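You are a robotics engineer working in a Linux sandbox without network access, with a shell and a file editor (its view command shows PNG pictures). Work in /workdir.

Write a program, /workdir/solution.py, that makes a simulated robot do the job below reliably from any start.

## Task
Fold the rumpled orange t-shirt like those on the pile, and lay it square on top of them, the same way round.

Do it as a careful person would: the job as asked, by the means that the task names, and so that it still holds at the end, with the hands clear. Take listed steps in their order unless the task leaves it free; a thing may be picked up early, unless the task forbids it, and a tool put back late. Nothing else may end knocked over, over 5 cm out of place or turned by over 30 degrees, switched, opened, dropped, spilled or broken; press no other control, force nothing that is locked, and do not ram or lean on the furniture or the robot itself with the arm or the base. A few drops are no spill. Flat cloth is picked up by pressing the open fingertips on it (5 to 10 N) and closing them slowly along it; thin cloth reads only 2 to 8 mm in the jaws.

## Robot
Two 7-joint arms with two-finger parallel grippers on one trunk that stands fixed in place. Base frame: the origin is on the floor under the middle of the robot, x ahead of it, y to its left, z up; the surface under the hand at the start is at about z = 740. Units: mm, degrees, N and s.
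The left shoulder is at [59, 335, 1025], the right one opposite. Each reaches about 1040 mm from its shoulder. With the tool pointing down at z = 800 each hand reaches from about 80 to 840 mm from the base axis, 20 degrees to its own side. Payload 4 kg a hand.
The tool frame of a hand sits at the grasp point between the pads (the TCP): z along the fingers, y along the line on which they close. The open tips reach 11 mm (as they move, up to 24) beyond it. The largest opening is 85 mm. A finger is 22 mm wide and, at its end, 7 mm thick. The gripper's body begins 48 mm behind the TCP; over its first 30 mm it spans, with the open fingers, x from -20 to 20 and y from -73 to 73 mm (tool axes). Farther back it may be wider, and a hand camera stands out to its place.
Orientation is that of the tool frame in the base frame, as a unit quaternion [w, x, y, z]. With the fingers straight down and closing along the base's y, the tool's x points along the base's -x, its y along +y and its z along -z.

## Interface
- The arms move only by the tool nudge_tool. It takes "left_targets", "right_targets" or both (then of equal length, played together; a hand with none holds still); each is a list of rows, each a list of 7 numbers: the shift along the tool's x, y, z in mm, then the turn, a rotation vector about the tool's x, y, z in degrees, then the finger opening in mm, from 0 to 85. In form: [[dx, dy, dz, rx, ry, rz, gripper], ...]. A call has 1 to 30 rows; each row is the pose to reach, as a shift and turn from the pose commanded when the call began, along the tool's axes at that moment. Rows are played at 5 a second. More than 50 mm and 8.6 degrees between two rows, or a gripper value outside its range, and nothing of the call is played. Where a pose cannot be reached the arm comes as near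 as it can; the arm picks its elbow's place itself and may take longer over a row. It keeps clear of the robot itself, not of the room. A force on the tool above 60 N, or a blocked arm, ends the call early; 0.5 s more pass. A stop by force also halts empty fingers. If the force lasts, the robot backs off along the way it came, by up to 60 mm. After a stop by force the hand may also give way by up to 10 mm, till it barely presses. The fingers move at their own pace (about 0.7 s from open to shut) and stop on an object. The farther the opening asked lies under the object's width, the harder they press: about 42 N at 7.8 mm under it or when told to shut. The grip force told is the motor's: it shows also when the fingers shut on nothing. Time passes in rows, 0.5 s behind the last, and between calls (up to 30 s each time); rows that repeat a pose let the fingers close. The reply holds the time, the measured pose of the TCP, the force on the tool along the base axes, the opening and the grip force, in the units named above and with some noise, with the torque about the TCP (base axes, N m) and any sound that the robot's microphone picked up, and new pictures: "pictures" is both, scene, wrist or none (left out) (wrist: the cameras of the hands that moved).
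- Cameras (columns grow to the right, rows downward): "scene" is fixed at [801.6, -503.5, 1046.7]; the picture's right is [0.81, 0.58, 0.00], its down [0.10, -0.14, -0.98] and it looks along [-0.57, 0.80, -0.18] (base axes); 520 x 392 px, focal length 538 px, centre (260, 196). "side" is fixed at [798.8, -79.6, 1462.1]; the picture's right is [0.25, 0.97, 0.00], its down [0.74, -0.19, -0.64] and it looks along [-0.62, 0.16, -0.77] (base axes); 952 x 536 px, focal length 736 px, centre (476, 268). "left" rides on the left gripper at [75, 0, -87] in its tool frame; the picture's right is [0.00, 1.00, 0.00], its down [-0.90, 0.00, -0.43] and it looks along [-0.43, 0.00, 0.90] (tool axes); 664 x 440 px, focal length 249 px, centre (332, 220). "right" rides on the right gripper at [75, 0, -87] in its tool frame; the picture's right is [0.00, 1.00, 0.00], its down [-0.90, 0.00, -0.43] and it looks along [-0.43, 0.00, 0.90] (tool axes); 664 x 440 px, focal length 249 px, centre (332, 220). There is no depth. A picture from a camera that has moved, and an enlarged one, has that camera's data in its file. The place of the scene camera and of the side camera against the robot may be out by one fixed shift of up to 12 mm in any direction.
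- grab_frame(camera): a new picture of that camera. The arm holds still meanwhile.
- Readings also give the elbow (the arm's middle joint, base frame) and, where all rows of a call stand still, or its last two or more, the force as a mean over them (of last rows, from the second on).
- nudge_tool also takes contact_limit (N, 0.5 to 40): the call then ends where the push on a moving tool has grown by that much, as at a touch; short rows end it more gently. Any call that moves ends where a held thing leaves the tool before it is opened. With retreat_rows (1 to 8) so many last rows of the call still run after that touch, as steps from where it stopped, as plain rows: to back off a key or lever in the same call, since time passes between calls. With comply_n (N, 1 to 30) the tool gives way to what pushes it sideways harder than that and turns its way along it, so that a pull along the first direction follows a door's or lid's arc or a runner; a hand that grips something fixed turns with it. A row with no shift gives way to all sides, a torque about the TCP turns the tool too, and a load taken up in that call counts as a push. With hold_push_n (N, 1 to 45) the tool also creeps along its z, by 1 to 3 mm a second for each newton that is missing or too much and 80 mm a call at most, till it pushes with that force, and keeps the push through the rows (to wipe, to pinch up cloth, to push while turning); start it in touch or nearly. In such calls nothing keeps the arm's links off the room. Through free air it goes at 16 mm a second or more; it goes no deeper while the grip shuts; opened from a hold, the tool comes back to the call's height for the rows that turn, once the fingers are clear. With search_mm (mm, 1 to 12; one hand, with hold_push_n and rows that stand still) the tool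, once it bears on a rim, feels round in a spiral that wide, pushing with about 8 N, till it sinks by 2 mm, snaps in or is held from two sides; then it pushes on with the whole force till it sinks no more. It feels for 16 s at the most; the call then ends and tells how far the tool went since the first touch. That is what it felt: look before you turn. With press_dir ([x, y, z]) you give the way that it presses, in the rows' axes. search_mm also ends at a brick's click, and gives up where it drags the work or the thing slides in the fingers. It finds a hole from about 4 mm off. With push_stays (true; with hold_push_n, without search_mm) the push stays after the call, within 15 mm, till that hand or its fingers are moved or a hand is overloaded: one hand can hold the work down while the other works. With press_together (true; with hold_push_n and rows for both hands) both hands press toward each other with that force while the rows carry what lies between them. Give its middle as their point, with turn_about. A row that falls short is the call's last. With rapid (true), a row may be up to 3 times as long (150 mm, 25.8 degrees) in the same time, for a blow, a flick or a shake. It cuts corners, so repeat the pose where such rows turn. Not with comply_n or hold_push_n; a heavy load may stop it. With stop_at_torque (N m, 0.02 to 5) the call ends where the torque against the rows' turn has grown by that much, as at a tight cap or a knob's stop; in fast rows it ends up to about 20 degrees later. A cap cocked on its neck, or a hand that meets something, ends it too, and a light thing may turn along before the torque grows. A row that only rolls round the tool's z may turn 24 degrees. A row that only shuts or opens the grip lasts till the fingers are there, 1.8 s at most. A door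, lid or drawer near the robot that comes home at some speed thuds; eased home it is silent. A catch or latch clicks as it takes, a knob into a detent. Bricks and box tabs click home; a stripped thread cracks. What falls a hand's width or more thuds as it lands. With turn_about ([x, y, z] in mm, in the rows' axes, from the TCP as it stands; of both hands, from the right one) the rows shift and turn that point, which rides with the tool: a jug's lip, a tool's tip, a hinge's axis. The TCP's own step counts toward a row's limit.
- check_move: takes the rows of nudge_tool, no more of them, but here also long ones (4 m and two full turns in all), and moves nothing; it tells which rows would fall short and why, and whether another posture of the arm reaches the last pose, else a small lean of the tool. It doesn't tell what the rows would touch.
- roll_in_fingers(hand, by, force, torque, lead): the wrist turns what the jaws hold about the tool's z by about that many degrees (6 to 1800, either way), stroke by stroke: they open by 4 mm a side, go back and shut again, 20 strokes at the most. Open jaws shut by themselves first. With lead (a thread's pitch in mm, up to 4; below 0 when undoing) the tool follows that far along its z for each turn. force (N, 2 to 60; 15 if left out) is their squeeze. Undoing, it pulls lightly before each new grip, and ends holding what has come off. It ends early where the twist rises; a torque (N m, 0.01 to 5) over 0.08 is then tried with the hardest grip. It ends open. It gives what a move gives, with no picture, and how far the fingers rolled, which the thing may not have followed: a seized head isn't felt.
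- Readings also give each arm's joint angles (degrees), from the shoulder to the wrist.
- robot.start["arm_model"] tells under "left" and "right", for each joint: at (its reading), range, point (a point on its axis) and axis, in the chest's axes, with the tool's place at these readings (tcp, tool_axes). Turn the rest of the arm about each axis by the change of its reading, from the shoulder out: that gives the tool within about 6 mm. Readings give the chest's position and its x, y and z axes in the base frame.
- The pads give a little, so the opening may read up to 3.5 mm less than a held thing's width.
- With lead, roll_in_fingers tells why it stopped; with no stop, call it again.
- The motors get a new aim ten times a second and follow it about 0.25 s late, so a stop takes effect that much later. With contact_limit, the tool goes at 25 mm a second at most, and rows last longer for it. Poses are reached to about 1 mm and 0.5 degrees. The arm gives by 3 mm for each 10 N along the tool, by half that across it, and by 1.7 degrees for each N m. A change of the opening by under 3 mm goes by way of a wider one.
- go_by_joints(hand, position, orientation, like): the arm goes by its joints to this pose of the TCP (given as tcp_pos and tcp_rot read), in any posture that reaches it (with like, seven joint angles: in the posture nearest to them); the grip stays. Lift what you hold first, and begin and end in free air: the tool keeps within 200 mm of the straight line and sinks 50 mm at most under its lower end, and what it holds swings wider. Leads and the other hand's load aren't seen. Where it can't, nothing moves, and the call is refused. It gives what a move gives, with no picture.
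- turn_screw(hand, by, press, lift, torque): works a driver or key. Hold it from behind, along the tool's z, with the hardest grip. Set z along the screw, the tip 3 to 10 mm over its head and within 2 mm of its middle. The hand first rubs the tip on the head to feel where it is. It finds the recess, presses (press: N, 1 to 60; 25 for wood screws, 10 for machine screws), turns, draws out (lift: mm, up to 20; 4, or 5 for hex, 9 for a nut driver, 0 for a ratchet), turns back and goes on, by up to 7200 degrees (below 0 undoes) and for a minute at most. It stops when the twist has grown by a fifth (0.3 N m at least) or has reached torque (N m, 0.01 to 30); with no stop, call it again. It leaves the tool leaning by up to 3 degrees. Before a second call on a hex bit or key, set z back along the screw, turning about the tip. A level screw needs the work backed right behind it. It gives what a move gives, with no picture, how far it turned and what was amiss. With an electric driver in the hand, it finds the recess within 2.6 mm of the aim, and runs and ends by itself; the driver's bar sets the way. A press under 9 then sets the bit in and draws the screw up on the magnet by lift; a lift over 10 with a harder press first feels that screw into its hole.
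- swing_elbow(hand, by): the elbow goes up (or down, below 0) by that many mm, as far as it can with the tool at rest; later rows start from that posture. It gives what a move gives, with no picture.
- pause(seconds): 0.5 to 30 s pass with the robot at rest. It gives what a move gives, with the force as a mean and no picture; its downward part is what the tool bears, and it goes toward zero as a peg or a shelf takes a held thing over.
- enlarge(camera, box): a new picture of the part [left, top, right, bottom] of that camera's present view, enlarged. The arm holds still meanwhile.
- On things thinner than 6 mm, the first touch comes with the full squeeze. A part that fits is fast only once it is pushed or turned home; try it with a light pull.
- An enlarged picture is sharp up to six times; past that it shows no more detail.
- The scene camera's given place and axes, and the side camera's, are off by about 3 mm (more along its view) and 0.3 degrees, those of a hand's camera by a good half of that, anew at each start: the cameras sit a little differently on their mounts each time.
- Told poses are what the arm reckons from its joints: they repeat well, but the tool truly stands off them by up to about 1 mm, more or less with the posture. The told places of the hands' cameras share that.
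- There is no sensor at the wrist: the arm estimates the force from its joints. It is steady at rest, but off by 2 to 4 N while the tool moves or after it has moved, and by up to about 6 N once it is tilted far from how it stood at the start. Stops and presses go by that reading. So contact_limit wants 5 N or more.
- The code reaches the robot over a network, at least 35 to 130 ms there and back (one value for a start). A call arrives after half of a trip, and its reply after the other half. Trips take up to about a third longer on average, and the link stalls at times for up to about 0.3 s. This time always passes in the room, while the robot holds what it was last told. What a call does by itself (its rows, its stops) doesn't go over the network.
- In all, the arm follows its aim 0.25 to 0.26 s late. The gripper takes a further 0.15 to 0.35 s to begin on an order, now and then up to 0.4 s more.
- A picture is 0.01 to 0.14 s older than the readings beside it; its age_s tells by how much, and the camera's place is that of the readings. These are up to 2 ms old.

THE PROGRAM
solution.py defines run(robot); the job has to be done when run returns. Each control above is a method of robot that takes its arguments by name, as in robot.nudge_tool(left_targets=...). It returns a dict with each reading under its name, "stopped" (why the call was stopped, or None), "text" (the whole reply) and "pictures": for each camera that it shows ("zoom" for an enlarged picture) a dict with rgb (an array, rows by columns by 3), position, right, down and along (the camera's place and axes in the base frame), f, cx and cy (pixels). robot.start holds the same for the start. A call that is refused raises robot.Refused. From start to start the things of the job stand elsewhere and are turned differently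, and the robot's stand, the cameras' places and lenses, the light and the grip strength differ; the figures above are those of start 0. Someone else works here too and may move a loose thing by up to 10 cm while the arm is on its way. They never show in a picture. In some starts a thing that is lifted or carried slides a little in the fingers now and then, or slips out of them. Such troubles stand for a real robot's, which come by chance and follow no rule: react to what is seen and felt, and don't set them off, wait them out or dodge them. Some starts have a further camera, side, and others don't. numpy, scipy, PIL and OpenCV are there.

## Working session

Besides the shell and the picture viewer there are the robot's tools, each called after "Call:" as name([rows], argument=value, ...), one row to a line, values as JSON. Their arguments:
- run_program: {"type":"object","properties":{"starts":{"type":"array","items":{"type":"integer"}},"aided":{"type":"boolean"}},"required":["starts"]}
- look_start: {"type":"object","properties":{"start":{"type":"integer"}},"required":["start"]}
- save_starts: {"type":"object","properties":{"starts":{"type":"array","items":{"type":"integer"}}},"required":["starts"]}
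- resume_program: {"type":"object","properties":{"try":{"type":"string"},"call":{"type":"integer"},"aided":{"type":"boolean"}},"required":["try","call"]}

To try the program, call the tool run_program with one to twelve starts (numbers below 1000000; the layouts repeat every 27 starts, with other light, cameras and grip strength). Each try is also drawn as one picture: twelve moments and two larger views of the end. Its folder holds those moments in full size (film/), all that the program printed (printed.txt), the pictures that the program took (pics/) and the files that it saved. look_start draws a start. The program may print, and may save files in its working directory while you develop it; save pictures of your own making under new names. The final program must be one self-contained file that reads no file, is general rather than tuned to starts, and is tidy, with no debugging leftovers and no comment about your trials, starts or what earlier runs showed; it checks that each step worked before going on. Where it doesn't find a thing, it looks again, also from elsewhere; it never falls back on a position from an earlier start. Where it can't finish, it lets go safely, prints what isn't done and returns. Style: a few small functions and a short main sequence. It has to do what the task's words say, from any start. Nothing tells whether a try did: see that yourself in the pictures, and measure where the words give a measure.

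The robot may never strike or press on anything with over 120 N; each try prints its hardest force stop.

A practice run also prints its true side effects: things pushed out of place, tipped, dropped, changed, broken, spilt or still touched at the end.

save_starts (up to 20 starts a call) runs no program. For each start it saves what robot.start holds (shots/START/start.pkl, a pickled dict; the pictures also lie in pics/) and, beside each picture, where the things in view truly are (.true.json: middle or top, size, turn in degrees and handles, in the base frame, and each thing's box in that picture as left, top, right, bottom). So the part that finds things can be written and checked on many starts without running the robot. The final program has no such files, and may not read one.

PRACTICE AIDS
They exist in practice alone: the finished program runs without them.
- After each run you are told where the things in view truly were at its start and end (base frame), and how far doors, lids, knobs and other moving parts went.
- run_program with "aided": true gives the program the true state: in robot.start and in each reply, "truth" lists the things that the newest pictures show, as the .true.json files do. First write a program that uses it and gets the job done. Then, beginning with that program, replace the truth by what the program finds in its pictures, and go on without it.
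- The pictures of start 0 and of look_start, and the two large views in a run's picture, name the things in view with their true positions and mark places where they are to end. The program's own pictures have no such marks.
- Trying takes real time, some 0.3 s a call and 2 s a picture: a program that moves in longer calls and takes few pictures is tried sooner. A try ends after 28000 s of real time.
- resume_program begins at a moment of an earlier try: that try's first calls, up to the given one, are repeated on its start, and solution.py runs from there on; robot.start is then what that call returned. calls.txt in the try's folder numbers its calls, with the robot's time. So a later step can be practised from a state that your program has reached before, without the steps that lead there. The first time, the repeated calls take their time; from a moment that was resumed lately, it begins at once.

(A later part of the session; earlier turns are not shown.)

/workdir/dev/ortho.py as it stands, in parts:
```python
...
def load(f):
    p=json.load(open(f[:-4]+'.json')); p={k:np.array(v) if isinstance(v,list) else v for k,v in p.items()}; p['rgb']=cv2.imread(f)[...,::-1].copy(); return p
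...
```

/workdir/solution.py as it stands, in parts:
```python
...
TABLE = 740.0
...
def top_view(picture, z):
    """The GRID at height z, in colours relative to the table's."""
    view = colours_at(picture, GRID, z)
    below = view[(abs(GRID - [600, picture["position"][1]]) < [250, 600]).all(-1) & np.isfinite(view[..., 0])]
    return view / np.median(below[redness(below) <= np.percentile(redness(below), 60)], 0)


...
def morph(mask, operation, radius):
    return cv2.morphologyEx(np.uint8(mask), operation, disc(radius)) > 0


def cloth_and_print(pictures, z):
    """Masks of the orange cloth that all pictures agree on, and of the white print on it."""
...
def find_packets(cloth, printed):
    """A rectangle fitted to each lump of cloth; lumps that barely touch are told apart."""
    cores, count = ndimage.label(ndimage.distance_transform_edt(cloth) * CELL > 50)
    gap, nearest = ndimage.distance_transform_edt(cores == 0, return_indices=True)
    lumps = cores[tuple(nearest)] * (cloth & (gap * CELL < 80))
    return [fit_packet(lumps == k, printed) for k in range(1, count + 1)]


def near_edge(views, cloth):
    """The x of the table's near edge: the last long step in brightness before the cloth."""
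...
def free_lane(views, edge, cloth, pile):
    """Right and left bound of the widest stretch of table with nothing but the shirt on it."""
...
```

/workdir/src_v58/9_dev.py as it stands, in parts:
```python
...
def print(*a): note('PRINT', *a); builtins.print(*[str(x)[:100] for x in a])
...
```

Call:
run_program(starts=[108011,110705,113415,116124,118803,121506,124208,126909,129614,132301,135019,137725])

```text
start 108011: the program ran to its end; ended at 359 s after 154 calls; force stops 0; side effects: none; picture: runs/065_start108011/film.png
truly, at the start (base frame, mm): orange t-shirt middle [362.0, 130.0, 764.0], its own corners (two of the hem, then the upper outer ends) [[295.0, 148.0, 741.0], [320.0, 140.0, 742.0], [374.0, 75.0, 741.0], [338.0, 260.0, 741.0]], the middle of its top edge [424.0, 157.0, 742.0], 21% lying open; folded orange t-shirt middle [388.0, 510.0, 771.0], turned -85.0 degrees; folded orange t-shirt middle [400.0, 518.0, 750.0], turned -88.0 degrees; green plug middle [471.0, -341.0, 746.0], turned -90.0 degrees
truly, at the end (base frame, mm): orange t-shirt middle [381.0, 515.0, 793.0], its own corners (two of the hem, then the upper outer ends) [[502.0, 559.0, 789.0], [479.0, 477.0, 790.0], [374.0, 554.0, 799.0], [346.0, 552.0, 790.0]], the middle of its top edge [498.0, 522.0, 789.0], 27% lying open; folded orange t-shirt middle [388.0, 510.0, 771.0], turned -85.0 degrees; folded orange t-shirt middle [400.0, 518.0, 750.0], turned -88.0 degrees
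truly, parts that move: brown mailer right inner wall turns from 90 (shut) to 0 (open) degrees: 0 at the start, 0 to 0 on the way, 0 at the end; brown mailer right wall top turns from 90 (shut) to 0 (open) degrees: 0 at the start, 0 to 0 on the way, 0 at the end; brown mailer right outer wall turns from 90 (shut) to 0 (open) degrees: -0 at the start, -0 to -0 on the way, -0 at the end; brown mailer right back ear turns from 90 (shut) to 0 (open) degrees: 0 at the start, 0 to 0 on the way, 0 at the end; brown mailer right front ear turns from 90 (shut) to 0 (open) degrees: -0 at the start, -0 to -0 on the way, -0 at the end; brown mailer right lid wing turns from 90 (shut) to 0 (open) degrees: 0 at the start, 0 to 0 on the way, 0 at the end; brown mailer back wall turns from 90 (shut) to 0 (open) degrees: -0 at the start, -0 to -0 on the way, -0 at the end; brown mailer lid turns from 90 (shut) to 0 (open) degrees: -0 at the start, -0 to -0 on the way, -0 at the end

start 110705: the program ran to its end; ended at 307 s after 143 calls; force stops 0; side effects: none; picture: runs/065_start110705/film.png
truly, at the start (base frame, mm): orange t-shirt middle [446.0, 75.0, 764.0], its own corners (two of the hem, then the upper outer ends) [[380.0, 54.0, 741.0], [405.0, 61.0, 742.0], [485.0, 36.0, 741.0], [354.0, 171.0, 741.0]], the middle of its top edge [483.0, 132.0, 742.0], 21% lying open; folded orange t-shirt middle [377.0, 320.0, 771.0], turned -90.0 degrees; folded orange t-shirt middle [386.0, 324.0, 750.0], turned -92.0 degrees; green plug middle [471.0, -441.0, 746.0], turned -90.0 degrees
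truly, at the end (base frame, mm): orange t-shirt middle [366.0, 322.0, 793.0], its own corners (two of the hem, then the upper outer ends) [[491.0, 353.0, 797.0], [483.0, 279.0, 791.0], [336.0, 313.0, 789.0], [323.0, 341.0, 786.0]], the middle of its top edge [471.0, 324.0, 788.0], 29% lying open; folded orange t-shirt middle [377.0, 320.0, 771.0], turned -90.0 degrees
truly, parts that move: brown mailer right inner wall turns from 90 (shut) to 0 (open) degrees: 0 at the start, 0 to 0 on the way, 0 at the end; brown mailer right wall top turns from 90 (shut) to 0 (open) degrees: 0 at the start, 0 to 0 on the way, 0 at the end; brown mailer right outer wall turns from 90 (shut) to 0 (open) degrees: -0 at the start, -0 to -0 on the way, -0 at the end; brown mailer right back ear turns from 90 (shut) to 0 (open) degrees: 0 at the start, 0 to 0 on the way, 0 at the end; brown mailer right front ear turns from 90 (shut) to 0 (open) degrees: -0 at the start, -0 to -0 on the way, -0 at the end; brown mailer right lid wing turns from 90 (shut) to 0 (open) degrees: 0 at the start, 0 to 0 on the way, 0 at the end; brown mailer back wall turns from 90 (shut) to 0 (open) degrees: -0 at the start, -0 to -0 on the way, -0 at the end; brown mailer lid turns from 90 (shut) to 0 (open) degrees: -0 at the start, -0 to -0 on the way, -0 at the end

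start 113415: the program ran to its end; ended at 333 s after 143 calls; force stops 0; side effects: none; picture: runs/065_start113415/film.png
truly, at the start (base frame, mm): orange t-shirt middle [607.0, -166.0, 764.0], its own corners (two of the hem, then the upper outer ends) [[548.0, -201.0, 741.0], [570.0, -189.0, 742.0], [655.0, -196.0, 741.0], [497.0, -93.0, 741.0]], the middle of its top edge [631.0, -103.0, 742.0], 20% lying open; folded orange t-shirt middle [559.0, 105.0, 771.0], turned -63.0 degrees; folded orange t-shirt middle [566.0, 113.0, 750.0], turned -66.0 degrees; green plug middle [621.0, -641.0, 746.0], turned -90.0 degrees
truly, at the end (base frame, mm): orange t-shirt middle [554.0, 104.0, 794.0], its own corners (two of the hem, then the upper outer ends) [[647.0, 165.0, 783.0], [685.0, 114.0, 792.0], [562.0, 89.0, 786.0], [504.0, 125.0, 798.0]], the middle of its top edge [660.0, 143.0, 794.0], 26% lying open; folded orange t-shirt middle [559.0, 105.0, 771.0], turned -63.0 degrees; folded orange t-shirt middle [566.0, 113.0, 750.0], turned -66.0 degrees
truly, parts that move: brown mailer right inner wall turns from 90 (shut) to 0 (open) degrees: 0 at the start, 0 to 0 on the way, 0 at the end; brown mailer right wall top turns from 90 (shut) to 0 (open) degrees: 0 at the start, 0 to 0 on the way, 0 at the end; brown mailer right outer wall turns from 90 (shut) to 0 (open) degrees: -0 at the start, -0 to -0 on the way, -0 at the end; brown mailer right back ear turns from 90 (shut) to 0 (open) degrees: 0 at the start, 0 to 0 on the way, 0 at the end; brown mailer right lid wing turns from 90 (shut) to 0 (open) degrees: 0 at the start, 0 to 0 on the way, 0 at the end; brown mailer right front ear turns from 90 (shut) to 0 (open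) degrees: -0 at the start, -0 to -0 on the way, -0 at the end; brown mailer back wall turns from 90 (shut) to 0 (open) degrees: -0 at the start, -0 to -0 on the way, -0 at the end

start 116124: the program ran to its end; ended at 636 s after 292 calls; force stops 0; side effects: none; picture: runs/065_start116124/film.png
truly, at the start (base frame, mm): orange t-shirt middle [537.0, 183.0, 764.0], its own corners (two of the hem, then the upper outer ends) [[468.0, 192.0, 741.0], [494.0, 187.0, 742.0], [555.0, 129.0, 741.0], [496.0, 308.0, 741.0]], the middle of its top edge [595.0, 217.0, 742.0], 21% lying open; folded orange t-shirt middle [572.0, 443.0, 771.0], turned -75.0 degrees; green plug middle [571.0, -291.0, 746.0], turned -90.0 degrees; folded orange t-shirt middle [582.0, 456.0, 750.0], turned -77.0 degrees
truly, at the end (base frame, mm): orange t-shirt middle [558.0, 445.0, 793.0], its own corners (two of the hem, then the upper outer ends) [[676.0, 489.0, 795.0], [676.0, 438.0, 789.0], [582.0, 437.0, 798.0], [507.0, 467.0, 786.0]], the middle of its top edge [656.0, 466.0, 791.0], 27% lying open; folded orange t-shirt middle [572.0, 443.0, 771.0], turned -75.0 degrees; folded orange t-shirt middle [582.0, 456.0, 750.0], turned -77.0 degrees
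truly, parts that move: brown mailer right inner wall turns from 90 (shut) to 0 (open) degrees: 0 at the start, 0 to 0 on the way, 0 at the end; brown mailer right wall top turns from 90 (shut) to 0 (open) degrees: 0 at the start, 0 to 0 on the way, 0 at the end; brown mailer right back ear turns from 90 (shut) to 0 (open) degrees: 0 at the start, 0 to 0 on the way, 0 at the end; brown mailer right outer wall turns from 90 (shut) to 0 (open) degrees: -0 at the start, -0 to -0 on the way, -0 at the end; brown mailer right lid wing turns from 90 (shut) to 0 (open) degrees: 0 at the start, 0 to 0 on the way, 0 at the end; brown mailer right front ear turns from 90 (shut) to 0 (open) degrees: -0 at the start, -0 to -0 on the way, -0 at the end; brown mailer back wall turns from 90 (shut) to 0 (open) degrees: -0 at the start, -0 to -0 on the way, -0 at the end
Setback: the folded shirt is not like those on the pile

start 118803: the program ran to its end; ended at 353 s after 157 calls; force stops 0; side effects: none; picture: runs/065_start118803/film.png
truly, at the start (base frame, mm): orange t-shirt middle [444.0, 299.0, 764.0], its own corners (two of the hem, then the upper outer ends) [[379.0, 273.0, 741.0], [404.0, 282.0, 742.0], [486.0, 261.0, 741.0], [346.0, 388.0, 741.0]], the middle of its top edge [478.0, 357.0, 742.0], 20% lying open; folded orange t-shirt middle [541.0, 629.0, 771.0], turned -103.0 degrees; folded orange t-shirt middle [550.0, 626.0, 750.0], turned -106.0 degrees; green plug middle [521.0, -141.0, 746.0], turned -90.0 degrees
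truly, at the end (base frame, mm): orange t-shirt middle [533.0, 630.0, 795.0], its own corners (two of the hem, then the upper outer ends) [[670.0, 638.0, 791.0], [646.0, 569.0, 797.0], [502.0, 628.0, 786.0], [503.0, 691.0, 800.0]], the middle of its top edge [641.0, 616.0, 794.0], 25% lying open; folded orange t-shirt middle [541.0, 629.0, 771.0], turned -103.0 degrees; folded orange t-shirt middle [550.0, 626.0, 750.0], turned -106.0 degrees
truly, parts that move: brown mailer right inner wall turns from 90 (shut) to 0 (open) degrees: 0 at the start, 0 to 0 on the way, 0 at the end; brown mailer right wall top turns from 90 (shut) to 0 (open) degrees: 0 at the start, 0 to 0 on the way, 0 at the end; brown mailer right back ear turns from 90 (shut) to 0 (open) degrees: 0 at the start, 0 to 0 on the way, 0 at the end; brown mailer right lid wing turns from 90 (shut) to 0 (open) degrees: 0 at the start, 0 to 0 on the way, 0 at the end; brown mailer right outer wall turns from 90 (shut) to 0 (open) degrees: -0 at the start, -0 to -0 on the way, -0 at the end

start 121506: the program ran to its end; ended at 339 s after 152 calls; force stops 0; side effects: none; picture: runs/065_start121506/film.png
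truly, at the start (base frame, mm): orange t-shirt middle [603.0, -45.0, 764.0], its own corners (two of the hem, then the upper outer ends) [[534.0, -42.0, 741.0], [560.0, -44.0, 742.0], [627.0, -96.0, 741.0], [551.0, 77.0, 741.0]], the middle of its top edge [658.0, -5.0, 742.0], 21% lying open; folded orange t-shirt middle [666.0, 405.0, 771.0], turned -96.0 degrees; folded orange t-shirt middle [675.0, 403.0, 750.0], turned -99.0 degrees
truly, at the end (base frame, mm): orange t-shirt middle [656.0, 414.0, 793.0], its own corners (two of the hem, then the upper outer ends) [[787.0, 426.0, 798.0], [763.0, 308.0, 802.0], [630.0, 436.0, 792.0], [637.0, 412.0, 786.0]], the middle of its top edge [754.0, 399.0, 789.0], 28% lying open; folded orange t-shirt middle [666.0, 405.0, 771.0], turned -96.0 degrees; folded orange t-shirt middle [675.0, 403.0, 750.0], turned -99.0 degrees
truly, parts that move: brown mailer right inner wall turns from 90 (shut) to 0 (open) degrees: 0 at the start, 0 to 0 on the way, 0 at the end; brown mailer right wall top turns from 90 (shut) to 0 (open) degrees: 0 at the start, 0 to 0 on the way, 0 at the end; brown mailer right back ear turns from 90 (shut) to 0 (open) degrees: 0 at the start, 0 to 0 on the way, 0 at the end; brown mailer right lid wing turns from 90 (shut) to 0 (open) degrees: 0 at the start, 0 to 0 on the way, 0 at the end; brown mailer right outer wall turns from 90 (shut) to 0 (open) degrees: -0 at the start, -0 to -0 on the way, -0 at the end; brown mailer right front ear turns from 90 (shut) to 0 (open) degrees: -0 at the start, -0 to -0 on the way, -0 at the end; brown mailer lid turns from 90 (shut) to 0 (open) degrees: -0 at the start, -0 to -0 on the way, -0 at the end; brown mailer back wall turns from 90 (shut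) to 0 (open) degrees: -0 at the start, -0 to -0 on the way, -0 at the end

start 124208: the program ran to its end; ended at 325 s after 144 calls; force stops 0; side effects: none; picture: runs/065_start124208/film.png
truly, at the start (base frame, mm): orange t-shirt middle [551.0, -149.0, 764.0], its own corners (two of the hem, then the upper outer ends) [[490.0, -181.0, 741.0], [513.0, -170.0, 742.0], [597.0, -182.0, 741.0], [445.0, -70.0, 741.0]], the middle of its top edge [579.0, -87.0, 742.0], 21% lying open; folded orange t-shirt middle [529.0, 209.0, 771.0], turned -64.0 degrees; folded orange t-shirt middle [536.0, 217.0, 750.0], turned -67.0 degrees; green plug middle [571.0, -591.0, 746.0], turned -90.0 degrees
truly, at the end (base frame, mm): orange t-shirt middle [513.0, 201.0, 793.0], its own corners (two of the hem, then the upper outer ends) [[624.0, 277.0, 800.0], [644.0, 207.0, 791.0], [484.0, 195.0, 801.0], [472.0, 200.0, 801.0]], the middle of its top edge [605.0, 261.0, 795.0], 29% lying open; folded orange t-shirt middle [529.0, 209.0, 771.0], turned -64.0 degrees; folded orange t-shirt middle [536.0, 217.0, 750.0], turned -67.0 degrees
truly, parts that move: brown mailer right inner wall turns from 90 (shut) to 0 (open) degrees: 0 at the start, 0 to 0 on the way, 0 at the end; brown mailer right wall top turns from 90 (shut) to 0 (open) degrees: 0 at the start, 0 to 0 on the way, 0 at the end; brown mailer right outer wall turns from 90 (shut) to 0 (open) degrees: -0 at the start, -0 to -0 on the way, -0 at the end; brown mailer right back ear turns from 90 (shut) to 0 (open) degrees: 0 at the start, 0 to 0 on the way, 0 at the end; brown mailer right lid wing turns from 90 (shut) to 0 (open) degrees: 0 at the start, 0 to 0 on the way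, 0 at the end; brown mailer right front ear turns from 90 (shut) to 0 (open) degrees: -0 at the start, -0 to -0 on the way, -0 at the end; brown mailer back wall turns from 90 (shut) to 0 (open) degrees: -0 at the start, -0 to -0 on the way, -0 at the end; brown mailer lid turns from 90 (shut) to 0 (open) degrees: -0 at the start, -0 to -0 on the way, -0 at the end

start 126909: the program ran to its end; ended at 203 s after 106 calls; force stops 1, the hardest at 60 N; side effects: day tee is still touched; picture: runs/065_start126909/film.png
truly, at the start (base frame, mm): orange t-shirt middle [566.0, 96.0, 764.0], its own corners (two of the hem, then the upper outer ends) [[500.0, 77.0, 741.0], [525.0, 83.0, 742.0], [605.0, 55.0, 741.0], [478.0, 195.0, 741.0]], the middle of its top edge [606.0, 151.0, 742.0], 20% lying open; folded orange t-shirt middle [489.0, 441.0, 771.0], turned -79.0 degrees; folded orange t-shirt middle [500.0, 454.0, 750.0], turned -82.0 degrees; green plug middle [571.0, -391.0, 746.0], turned -90.0 degrees
truly, at the end (base frame, mm): orange t-shirt middle [459.0, -51.0, 925.0], its own corners (two of the hem, then the upper outer ends) [[488.0, -51.0, 1183.0], [489.0, -116.0, 942.0], [421.0, -72.0, 741.0], [456.0, -75.0, 853.0]], the middle of its top edge [510.0, -47.0, 775.0], 11% lying open
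truly, parts that move: brown mailer right inner wall turns from 90 (shut) to 0 (open) degrees: 0 at the start, 0 to 0 on the way, 0 at the end; brown mailer right wall top turns from 90 (shut) to 0 (open) degrees: 0 at the start, 0 to 0 on the way, 0 at the end; brown mailer right outer wall turns from 90 (shut) to 0 (open) degrees: -0 at the start, -0 to -0 on the way, -0 at the end; brown mailer right back ear turns from 90 (shut) to 0 (open) degrees: 0 at the start, 0 to 0 on the way, 0 at the end; brown mailer right front ear turns from 90 (shut) to 0 (open) degrees: -0 at the start, -0 to -0 on the way, -0 at the end; brown mailer right lid wing turns from 90 (shut) to 0 (open) degrees: 0 at the start, 0 to 0 on the way, 0 at the end
Setback: a move was stopped: stopped in row 1 (left hand): the force on the tool passed its limit at 60 N (the readings are from after the stop); the commanded pose is now the measured one
Setback: the shirt was not found
Setback: the shirt was not found
Setback: the shirt was not found
Not done: the shirt does not lie neatly folded on the pile.

start 129614: the program ran to its end; ended at 356 s after 157 calls; force stops 0; side effects: none; picture: runs/065_start129614/film.png
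truly, at the start (base frame, mm): orange t-shirt middle [549.0, -193.0, 764.0], its own corners (two of the hem, then the upper outer ends) [[480.0, -191.0, 741.0], [506.0, -193.0, 742.0], [573.0, -244.0, 741.0], [496.0, -72.0, 741.0]], the middle of its top edge [604.0, -153.0, 742.0], 21% lying open; folded orange t-shirt middle [506.0, 69.0, 771.0], turned -95.0 degrees; folded orange t-shirt middle [515.0, 68.0, 750.0], turned -97.0 degrees; green plug middle [571.0, -691.0, 746.0], turned -90.0 degrees
truly, at the end (base frame, mm): orange t-shirt middle [498.0, 71.0, 793.0], its own corners (two of the hem, then the upper outer ends) [[607.0, 78.0, 798.0], [617.0, 0.0, 799.0], [475.0, 63.0, 790.0], [474.0, 58.0, 787.0]], the middle of its top edge [596.0, 65.0, 789.0], 29% lying open; folded orange t-shirt middle [506.0, 69.0, 771.0], turned -95.0 degrees; folded orange t-shirt middle [515.0, 68.0, 750.0], turned -97.0 degrees
truly, parts that move: brown mailer right inner wall turns from 90 (shut) to 0 (open) degrees: 0 at the start, 0 to 0 on the way, 0 at the end; brown mailer right wall top turns from 90 (shut) to 0 (open) degrees: 0 at the start, 0 to 0 on the way, 0 at the end; brown mailer right outer wall turns from 90 (shut) to 0 (open) degrees: -0 at the start, -0 to -0 on the way, -0 at the end; brown mailer right back ear turns from 90 (shut) to 0 (open) degrees: 0 at the start, 0 to 0 on the way, 0 at the end; brown mailer right front ear turns from 90 (shut) to 0 (open) degrees: -0 at the start, -0 to -0 on the way, -0 at the end; brown mailer right lid wing turns from 90 (shut) to 0 (open) degrees: 0 at the start, 0 to 0 on the way, 0 at the end; brown mailer back wall turns from 90 (shut) to 0 (open) degrees: -0 at the start, -0 to -0 on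 the way, -0 at the end; brown mailer lid turns from 90 (shut) to 0 (open) degrees: -0 at the start, -0 to -0 on the way, -0 at the end

start 132301: the program ran to its end; ended at 348 s after 154 calls; force stops 0; side effects: none; picture: runs/065_start132301/film.png
truly, at the start (base frame, mm): orange t-shirt middle [441.0, 24.0, 764.0], its own corners (two of the hem, then the upper outer ends) [[372.0, 33.0, 741.0], [398.0, 28.0, 742.0], [460.0, -30.0, 741.0], [400.0, 150.0, 741.0]], the middle of its top edge [499.0, 58.0, 742.0], 21% lying open; folded orange t-shirt middle [424.0, 302.0, 771.0], turned -105.0 degrees; folded orange t-shirt middle [434.0, 301.0, 750.0], turned -108.0 degrees; green plug middle [471.0, -441.0, 746.0], turned -90.0 degrees
truly, at the end (base frame, mm): orange t-shirt middle [406.0, 304.0, 794.0], its own corners (two of the hem, then the upper outer ends) [[540.0, 295.0, 796.0], [517.0, 223.0, 794.0], [374.0, 285.0, 786.0], [375.0, 348.0, 790.0]], the middle of its top edge [506.0, 281.0, 791.0], 27% lying open; folded orange t-shirt middle [424.0, 302.0, 771.0], turned -105.0 degrees; folded orange t-shirt middle [434.0, 301.0, 750.0], turned -108.0 degrees
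truly, parts that move: brown mailer right inner wall turns from 90 (shut) to 0 (open) degrees: 0 at the start, 0 to 0 on the way, 0 at the end; brown mailer right wall top turns from 90 (shut) to 0 (open) degrees: 0 at the start, 0 to 0 on the way, 0 at the end; brown mailer right outer wall turns from 90 (shut) to 0 (open) degrees: -0 at the start, -0 to -0 on the way, -0 at the end; brown mailer right back ear turns from 90 (shut) to 0 (open) degrees: 0 at the start, 0 to 0 on the way, 0 at the end; brown mailer right lid wing turns from 90 (shut) to 0 (open) degrees: 0 at the start, 0 to 0 on the way, 0 at the end; brown mailer right front ear turns from 90 (shut) to 0 (open) degrees: -0 at the start, -0 to -0 on the way, -0 at the end

start 135019: the program ran to its end; ended at 1630 s after 730 calls; force stops 3, the hardest at 60 N; side effects: day pile was pushed out of place; picture: runs/065_start135019/film.png
truly, at the start (base frame, mm): orange t-shirt middle [594.0, -81.0, 764.0], its own corners (two of the hem, then the upper outer ends) [[526.0, -68.0, 741.0], [551.0, -74.0, 742.0], [609.0, -136.0, 741.0], [561.0, 47.0, 741.0]], the middle of its top edge [654.0, -51.0, 742.0], 21% lying open; folded orange t-shirt middle [531.0, 227.0, 771.0], turned -79.0 degrees; folded orange t-shirt middle [542.0, 239.0, 750.0], turned -82.0 degrees; green plug middle [621.0, -541.0, 746.0], turned -90.0 degrees
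truly, at the end (base frame, mm): orange t-shirt middle [585.0, -56.0, 755.0], its own corners (two of the hem, then the upper outer ends) [[621.0, -131.0, 749.0], [788.0, -259.0, 763.0], [511.0, -1.0, 772.0], [476.0, 126.0, 741.0]], the middle of its top edge [461.0, 84.0, 763.0], 35% lying open; green plug middle [621.0, -541.0, 746.0], turned -90.0 degrees
truly, parts that move: brown mailer right inner wall turns from 90 (shut) to 0 (open) degrees: 0 at the start, 0 to 0 on the way, 0 at the end; brown mailer right wall top turns from 90 (shut) to 0 (open) degrees: 0 at the start, 0 to 0 on the way, 0 at the end; brown mailer right outer wall turns from 90 (shut) to 0 (open) degrees: -0 at the start, -0 to -0 on the way, -0 at the end; brown mailer right back ear turns from 90 (shut) to 0 (open) degrees: 0 at the start, 0 to 0 on the way, 0 at the end; brown mailer right front ear turns from 90 (shut) to 0 (open) degrees: -0 at the start, -0 to -0 on the way, -0 at the end; brown mailer right lid wing turns from 90 (shut) to 0 (open) degrees: 0 at the start, 0 to 0 on the way, 0 at the end
While spreading the shirt: the fingers shut on nothing
While spreading the shirt: the fingers shut on nothing
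While spreading the shirt: the fingers shut on nothing
Trying again: the fingers shut on nothing
Trying again: the fingers shut on nothing
Trying again: the fingers shut on nothing
Setback: the same step missed three times
Trying again: the fingers shut on nothing
Trying again: the fingers shut on nothing
Trying again: the fingers shut on nothing
Setback: the same step missed three times
While spreading the shirt: a move was stopped: stopped in row 24 (left hand): the force on the tool passed its limit at 60 N (the readings are from after the stop); the commanded pose is now the measured one
While spreading the shirt: the fingers shut on nothing
While spreading the shirt: the fingers shut on nothing
While spreading the shirt: the fingers shut on nothing
While spreading the shirt: the fingers shut on nothing
While spreading the shirt: the fingers shut on nothing
While spreading the shirt: the fingers shut on nothing
While spreading the shirt: a move was stopped: stopped in row 24 (left hand): the force on the tool passed its limit at 60 N (the readings are from after the stop); the commanded pose is now the measured one
While spreading the shirt: an arm fell short of its aim
While spreading the shirt: the fingers shut on nothing
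While spreading the shirt: the fingers shut on nothing
While spreading the shirt: the fingers shut on nothing
While spreading the shirt: the fingers shut on nothing
While spreading the shirt: the fingers shut on nothing
Setback: the shirt would not lie flat
While spreading the shirt: the fingers shut on nothing
While spreading the shirt: the fingers shut on nothing
While spreading the shirt: a move was stopped: stopped in row 24 (left hand): the force on the tool passed its limit at 60 N (the readings are from after the stop); the commanded pose is now the measured one
While spreading the shirt: the fingers shut on nothing
While spreading the shirt: the fingers shut on nothing
While spreading the shirt: the fingers shut on nothing
While spreading the shirt: the fingers shut on nothing
While spreading the shirt: the fingers shut on nothing
Setback: the shirt would not lie flat
Not done: the shirt does not lie neatly folded on the pile.

start 137725: the program ran to its end; ended at 336 s after 155 calls; force stops 0; side effects: none; picture: runs/065_start137725/film.png
truly, at the start (base frame, mm): orange t-shirt middle [611.0, -21.0, 764.0], its own corners (two of the hem, then the upper outer ends) [[542.0, -20.0, 741.0], [568.0, -21.0, 742.0], [636.0, -72.0, 741.0], [556.0, 99.0, 741.0]], the middle of its top edge [665.0, 20.0, 742.0], 21% lying open; folded orange t-shirt middle [570.0, 443.0, 771.0], turned -90.0 degrees
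truly, at the end (base frame, mm): orange t-shirt middle [558.0, 454.0, 793.0], its own corners (two of the hem, then the upper outer ends) [[682.0, 479.0, 801.0], [674.0, 340.0, 794.0], [528.0, 473.0, 803.0], [543.0, 482.0, 786.0]], the middle of its top edge [664.0, 449.0, 788.0], 27% lying open; folded orange t-shirt middle [570.0, 443.0, 771.0], turned -90.0 degrees; folded orange t-shirt middle [579.0, 447.0, 750.0], turned -92.0 degrees
truly, parts that move: brown mailer right inner wall turns from 90 (shut) to 0 (open) degrees: 0 at the start, 0 to 0 on the way, 0 at the end; brown mailer right wall top turns from 90 (shut) to 0 (open) degrees: 0 at the start, 0 to 0 on the way, 0 at the end; brown mailer right outer wall turns from 90 (shut) to 0 (open) degrees: -0 at the start, -0 to -0 on the way, -0 at the end; brown mailer right back ear turns from 90 (shut) to 0 (open) degrees: 0 at the start, 0 to 0 on the way, 0 at the end; brown mailer right lid wing turns from 90 (shut) to 0 (open) degrees: 0 at the start, 0 to 0 on the way, 0 at the end; brown mailer right front ear turns from 90 (shut) to 0 (open) degrees: -0 at the start, -0 to -0 on the way, -0 at the end; brown mailer back wall turns from 90 (shut) to 0 (open) degrees: -0 at the start, -0 to -0 on the way, -0 at the end; brown mailer lid turns from 90 (shut) to 0 (open) degrees: -0 at the start, -0 to -0 on the way, -0 at the end
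Trying again: a side did not stay folded
```

```bash
cd /workdir && python3 dev/judge.py 065 2>&1 | tail -20; tail -50 runs/065_start126909/calls.txt | cut -c1-220; ls runs/065_start126909/pics | tr '\n' ' '; cat dev/seq.py
```

```text
While spreading the shirt: a move was stopped: stopped in row 24 (left hand): the force on the tool passed its limit at 60 N (the readings are from after the stop); the commanded pose is now the measured one
While spreading the shirt: an arm fell short of its aim
While spreading the shirt: the fingers shut on nothing
While spreading the shirt: the fingers shut on nothing
While spreading the shirt: the fingers shut on nothing
While spreading the shirt: the fingers shut on nothing
While spreading the shirt: the fingers shut on nothing
Setback: the shirt would not lie flat
While spreading the shirt: the fingers shut on nothing
While spreading the shirt: the fingers shut on nothing
While spreading the shirt: a move was stopped: stopped in row 24 (left hand): the force on the tool passed its limit at 60 N (the readings are from after the stop); the commanded pose is now the measured one
While spreading the shirt: the fingers shut on nothing
While spreading the shirt: the fingers shut on nothing
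While spreading the shirt: the fingers shut on nothing
While spreading the shirt: the fingers shut on nothing
While spreading the shirt: the fingers shut on nothing
Setback: the shirt would not lie flat
Not done: the shirt does not lie neatly folded on the pile.

137725 packet [245. 201.] pile [229. 205.] overhang [7. 7.] turn -1.1 full 0.92 jut 6 shift [4. 9.] Trying again: a side did not stay folded
57 130.9 s nudge_tool
58 130.9 s grab_frame
59 131.0 s grab_frame
60 134.0 s nudge_tool
61 135.2 s nudge_tool
62 137.2 s nudge_tool
63 141.0 s nudge_tool
64 142.2 s nudge_tool
65 144.1 s nudge_tool
66 151.4 s nudge_tool
67 155.2 s nudge_tool
68 158.4 s nudge_tool
69 158.5 s grab_frame
70 158.6 s grab_frame
71 161.9 s nudge_tool
72 163.2 s nudge_tool
73 165.3 s nudge_tool
74 167.4 s nudge_tool
75 169.1 s nudge_tool
76 171.2 s nudge_tool
77 174.0 s nudge_tool
78 174.1 s grab_frame
79 174.2 s grab_frame
80 177.4 s nudge_tool
81 177.5 s grab_frame
82 177.6 s grab_frame
83 181.0 s nudge_tool
84 181.1 s grab_frame
85 181.2 s grab_frame
86 183.2 s nudge_tool
87 185.4 s nudge_tool
88 185.4 s grab_frame
89 185.5 s grab_frame
90 188.0 s nudge_tool
91 188.1 s grab_frame
92 188.2 s grab_frame
93 192.0 s nudge_tool
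94 192.1 s grab_frame
95 192.1 s grab_frame
96 193.4 s nudge_tool
97 195.4 s nudge_tool
98 195.5 s grab_frame
99 195.8 s grab_frame
100 198.1 s nudge_tool
101 198.1 s grab_frame
102 198.2 s grab_frame
103 201.1 s nudge_tool
104 201.1 s grab_frame
105 201.2 s grab_frame
106 203.2 s nudge_tool
000_left.json 000_left.png 000_right.json 000_right.png 000_scene.json 000_scene.png 000_side.json 000_side.png 006_left.json 006_left.png 007_right.json 007_right.png 017_left.json 017_left.png 019_left.json 019_left.png 020_right.json 020_right.png 022_left.json 022_left.png 024_right.json 024_right.png 037_left.json 037_left.png 038_right.json 038_right.png 051_left.json 051_left.png 052_right.json 052_right.png 066_left.json 066_left.png 067_right.json 067_right.png 077_left.json 077_left.png 078_right.json 078_right.png 091_left.json 091_left.png 092_right.json 092_right.png 102_left.json 102_left.png 103_right.json 103_right.png 105_left.json 105_left.png 106_right.json 106_right.png 109_left.json 109_left.png 110_right.json 110_right.png 113_left.json 113_left.png 114_right.json 114_right.png 116_left.json 116_left.png 117_right.json 117_right.png 120_left.json 120_left.png 121_right.json 121_right.png 124_left.json 124_left.png 125_right.json 125_right.png 127_left.json 127_left.png 128_right.json 128_right.png 130_left.json 130_left.png 131_right.json 131_right.png # every pair of top views of a run
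import sys,glob; sys.path.insert(0,'dev')
from ortho import load
exec(open('solution_v58.py').read())
R=sys.argv[1]; lo,hi=int(sys.argv[2]),int(sys.argv[3])
fs=[f for f in sorted(glob.glob(R+'/pics/*_right.png'),key=lambda f:int(f.split('/')[-1].split('_')[0])) if lo<=int(f.split('/')[-1].split('_')[0])<=hi]
ims=[]
for f in fs:
    p=load(f); o=np.array([600,p['position'][1]+160])
    G=np.stack(np.mgrid[380:-380:-3,380:-380:-3],-1)+o
    im=np.ascontiguousarray(np.nan_to_num(colours_at(p,G,746)).clip(0,255).astype('u1')[...,::-1]); im=cv2.convertScaleAbs(im,alpha=1.3)
    cv2.putText(im,f.split('/')[-1][:3],(2,14),0,.5,(0,255,255),2); ims.append(im)
while len(ims)%7: ims.append(ims[0]*0)
cv2.imwrite('v/b.png',np.vstack([np.hstack(ims[i:i+7]) for i in range(0,len(ims),7)])); print(len(fs))
```

View /workdir/runs/065_start126909/film.png

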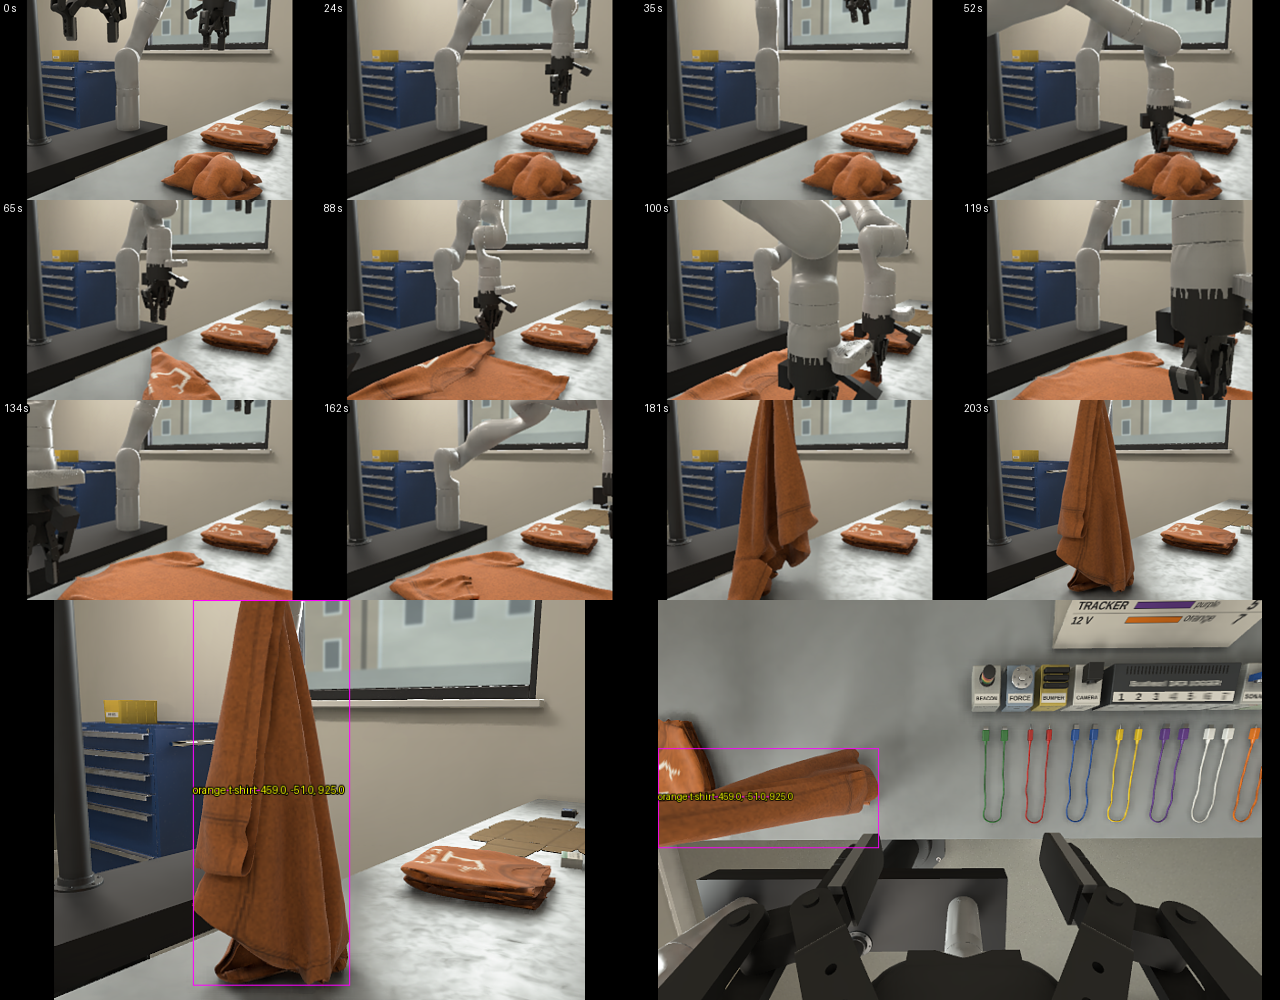

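View /workdir/runs/065_start135019/film.png

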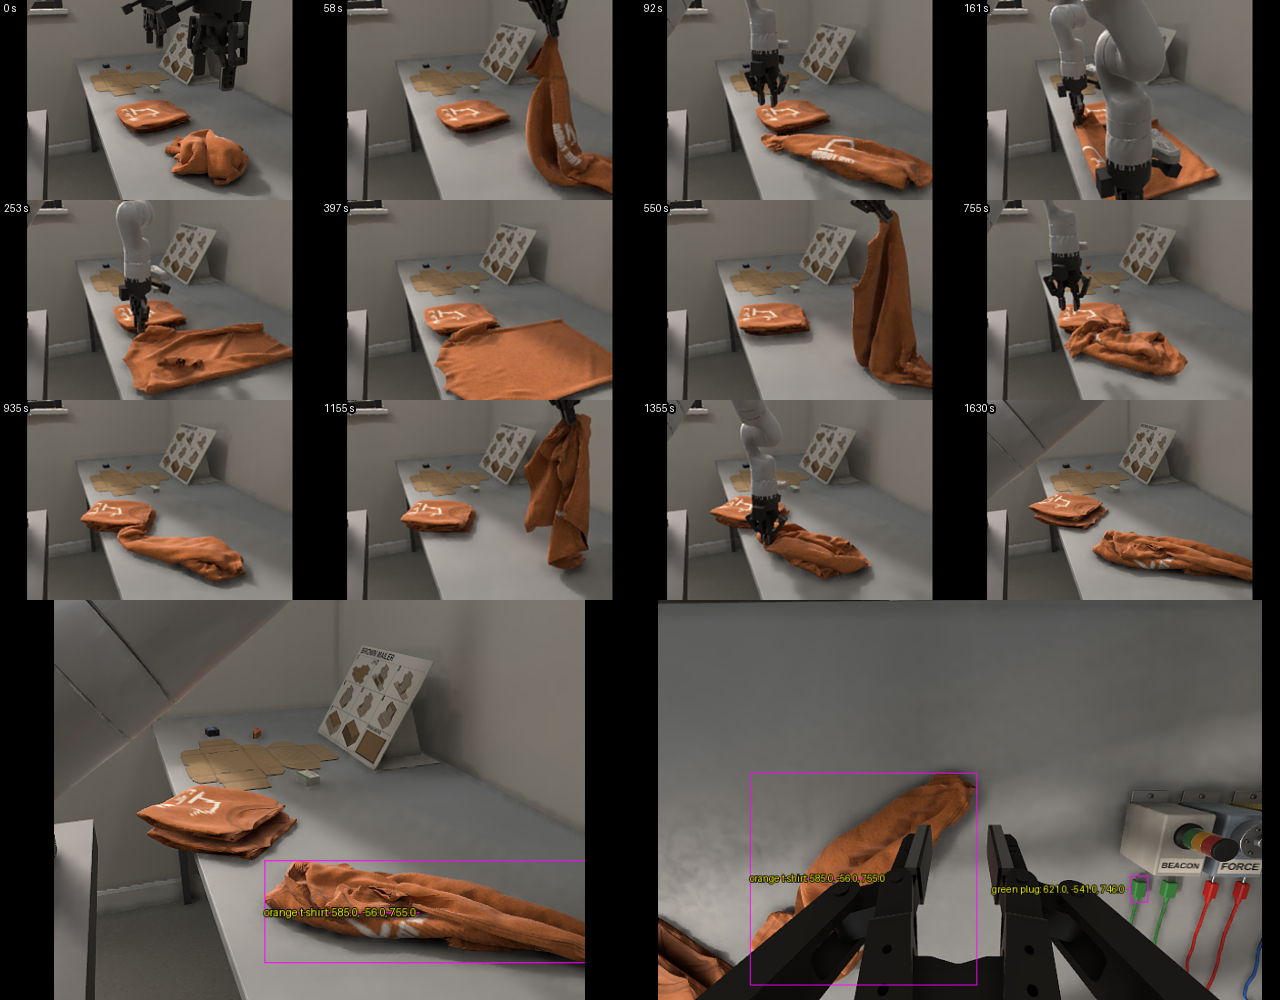

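```bash
cd /workdir && ls runs/065_start135019/pics | head -20 | tr '\n' ' '; cat > dev/lane.py <<'E'
import sys,glob; sys.path.insert(0,'dev')
from ortho import load
exec(open('solution.py').read())
R=sys.argv[1]
fs=sorted([f for f in glob.glob(R+'/pics/*.png') if not f.split('/')[-1].startswith('000')],key=lambda f:int(f.split('/')[-1].split('_')[0]))
P=[load(f) for f in fs[:5]]
cloth,printed=cloth_and_print(P[:2],TABLE+25)
pile=max([p for p in find_packets(cloth,printed) if p.size.min()>150],key=lambda p:p.fullness)
print(pile)
pictures=P[3:5]
views=[top_view(p,TABLE) for p in pictures]
cloth=morph(cloth_and_print(pictures,TABLE)[0],cv2.MORPH_OPEN,20)
edge=near_edge(views,cloth); print(edge,free_lane(views,edge,cloth,pile))
contrast = np.fmax.reduce([abs(view - np.roll(view, 4, axis)).max(-1) for view in views for axis in (0, 1)])
taken = ((contrast > 0.25) & ~morph(cloth, cv2.MORPH_DILATE, 60))
ims=[]
for v in views:
    im=(np.nan_to_num(v)*130).clip(0,255).astype('u1')[...,::-1].copy(); im[taken]=(0,255,0); im[morph(cloth,cv2.MORPH_GRADIENT,2)]=(255,0,0)
    ims.append(im[::-1,::-1])
cv2.imwrite('v/c.png',np.vstack(ims))
E
python3 dev/lane.py runs/065_start135019
python3 - <<'E'
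import cv2,numpy as np
R='/workdir/runs/065_start126909/pics/'
ims=[cv2.imread(R+f+'.png') for f in ('091_left','091_right','102_left','102_right','105_left','130_left')]
cv2.imwrite('/workdir/v/d.png',np.vstack([np.hstack(ims[i:i+2]) for i in (0,2,4)]))
E
ls runs/065_start126909 runs/065_start126909/film; python3 dev/judge.py 065 2>&1 | grep packet | cut -c1-130
```

```text
000_left.json 000_left.png 000_right.json 000_right.png 000_scene.json 000_scene.png 000_side.json 000_side.png 006_left.json 006_left.png 007_right.json 007_right.png 015_left.json 015_left.png 018_left.json 018_left.png 019_right.json 019_right.png 022_left.json 022_left.png Packet(origin=array([529.00820104, 227.30781211]), angle=np.float64(9.29699387818624), size=array([229.95303808, 206.701676  ]), collar_end=np.float64(206.47815249185857), fullness=np.float64(0.9162282190091577), jut=np.float64(2.6013623354892133), emblem=array([521.3583815 , 223.87861272]))
342.0 [-238.  100.]
runs/065_start126909:
calls.txt
film
film.png
pics
printed.txt
solution.py

runs/065_start126909/film:
00_0s.png
01_24s.png
02_35s.png
03_52s.png
04_65s.png
05_88s.png
06_100s.png
07_119s.png
08_134s.png
09_162s.png
10_181s.png
11_203s.png
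108011 packet [235. 214.] pile [229. 204.] overhang [4. 3.] turn 0.2 full 0.93 jut 4 shift [ 2. -6.] 
110705 packet [242. 210.] pile [229. 205.] overhang [6. 2.] turn 0.2 full 0.94 jut 5 shift [ 1. -1.] 
113415 packet [236. 201.] pile [227. 204.] overhang [5. 2.] turn -2.7 full 0.90 jut 8 shift [ 2. -3.] 
116124 packet [236. 201.] pile [229. 204.] overhang [5. 6.] turn -0.4 full 0.93 jut 2 shift [2. 5.] Setback: the folded shirt is n
118803 packet [237. 196.] pile [229. 205.] overhang [ 4. -4.] turn 1.2 full 0.92 jut 4 shift [ 7. -4.] 
121506 packet [242. 215.] pile [229. 204.] overhang [10. 12.] turn -0.9 full 0.92 jut 4 shift [4. 9.] 
124208 packet [238. 219.] pile [228. 204.] overhang [9. 5.] turn 0.5 full 0.92 jut 4 shift [-6. -5.] 
129614 packet [242. 228.] pile [230. 205.] overhang [ 6. 13.] turn -0.5 full 0.90 jut 5 shift [3. 5.] 
132301 packet [240. 204.] pile [229. 203.] overhang [9. 6.] turn 2.4 full 0.92 jut 7 shift [-5. -6.] 
137725 packet [245. 201.] pile [229. 205.] overhang [7. 7.] turn -1.1 full 0.92 jut 6 shift [4. 9.] Trying again: a side did not s[ WARN:0@0.013] global loadsave.cpp:275 findDecoder imread_('/workdir/runs/065_start126909/pics/091_right.png'): can't open/read file: check file path/integrity
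[ WARN:0@0.020] global loadsave.cpp:275 findDecoder imread_('/workdir/runs/065_start126909/pics/102_right.png'): can't open/read file: check file path/integrity
Traceback (most recent call last):
  File "<stdin>", line 4, in <module>
ValueError: all the input arrays must have same number of dimensions, but the array at index 0 has 3 dimension(s) and the array at index 1 has 1 dimension(s)
```

View /workdir/v/c.png

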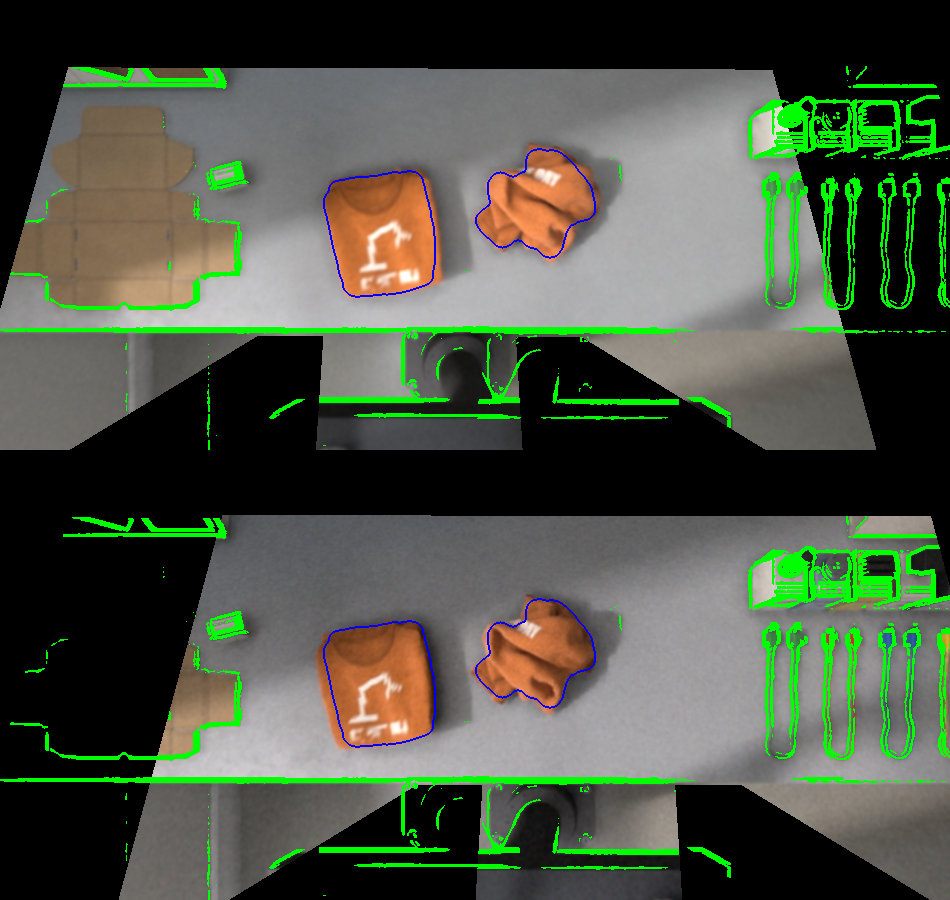

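View /workdir/v/d.png

```text
The path /workdir/v/d.png does not exist. Please provide a valid path.
```

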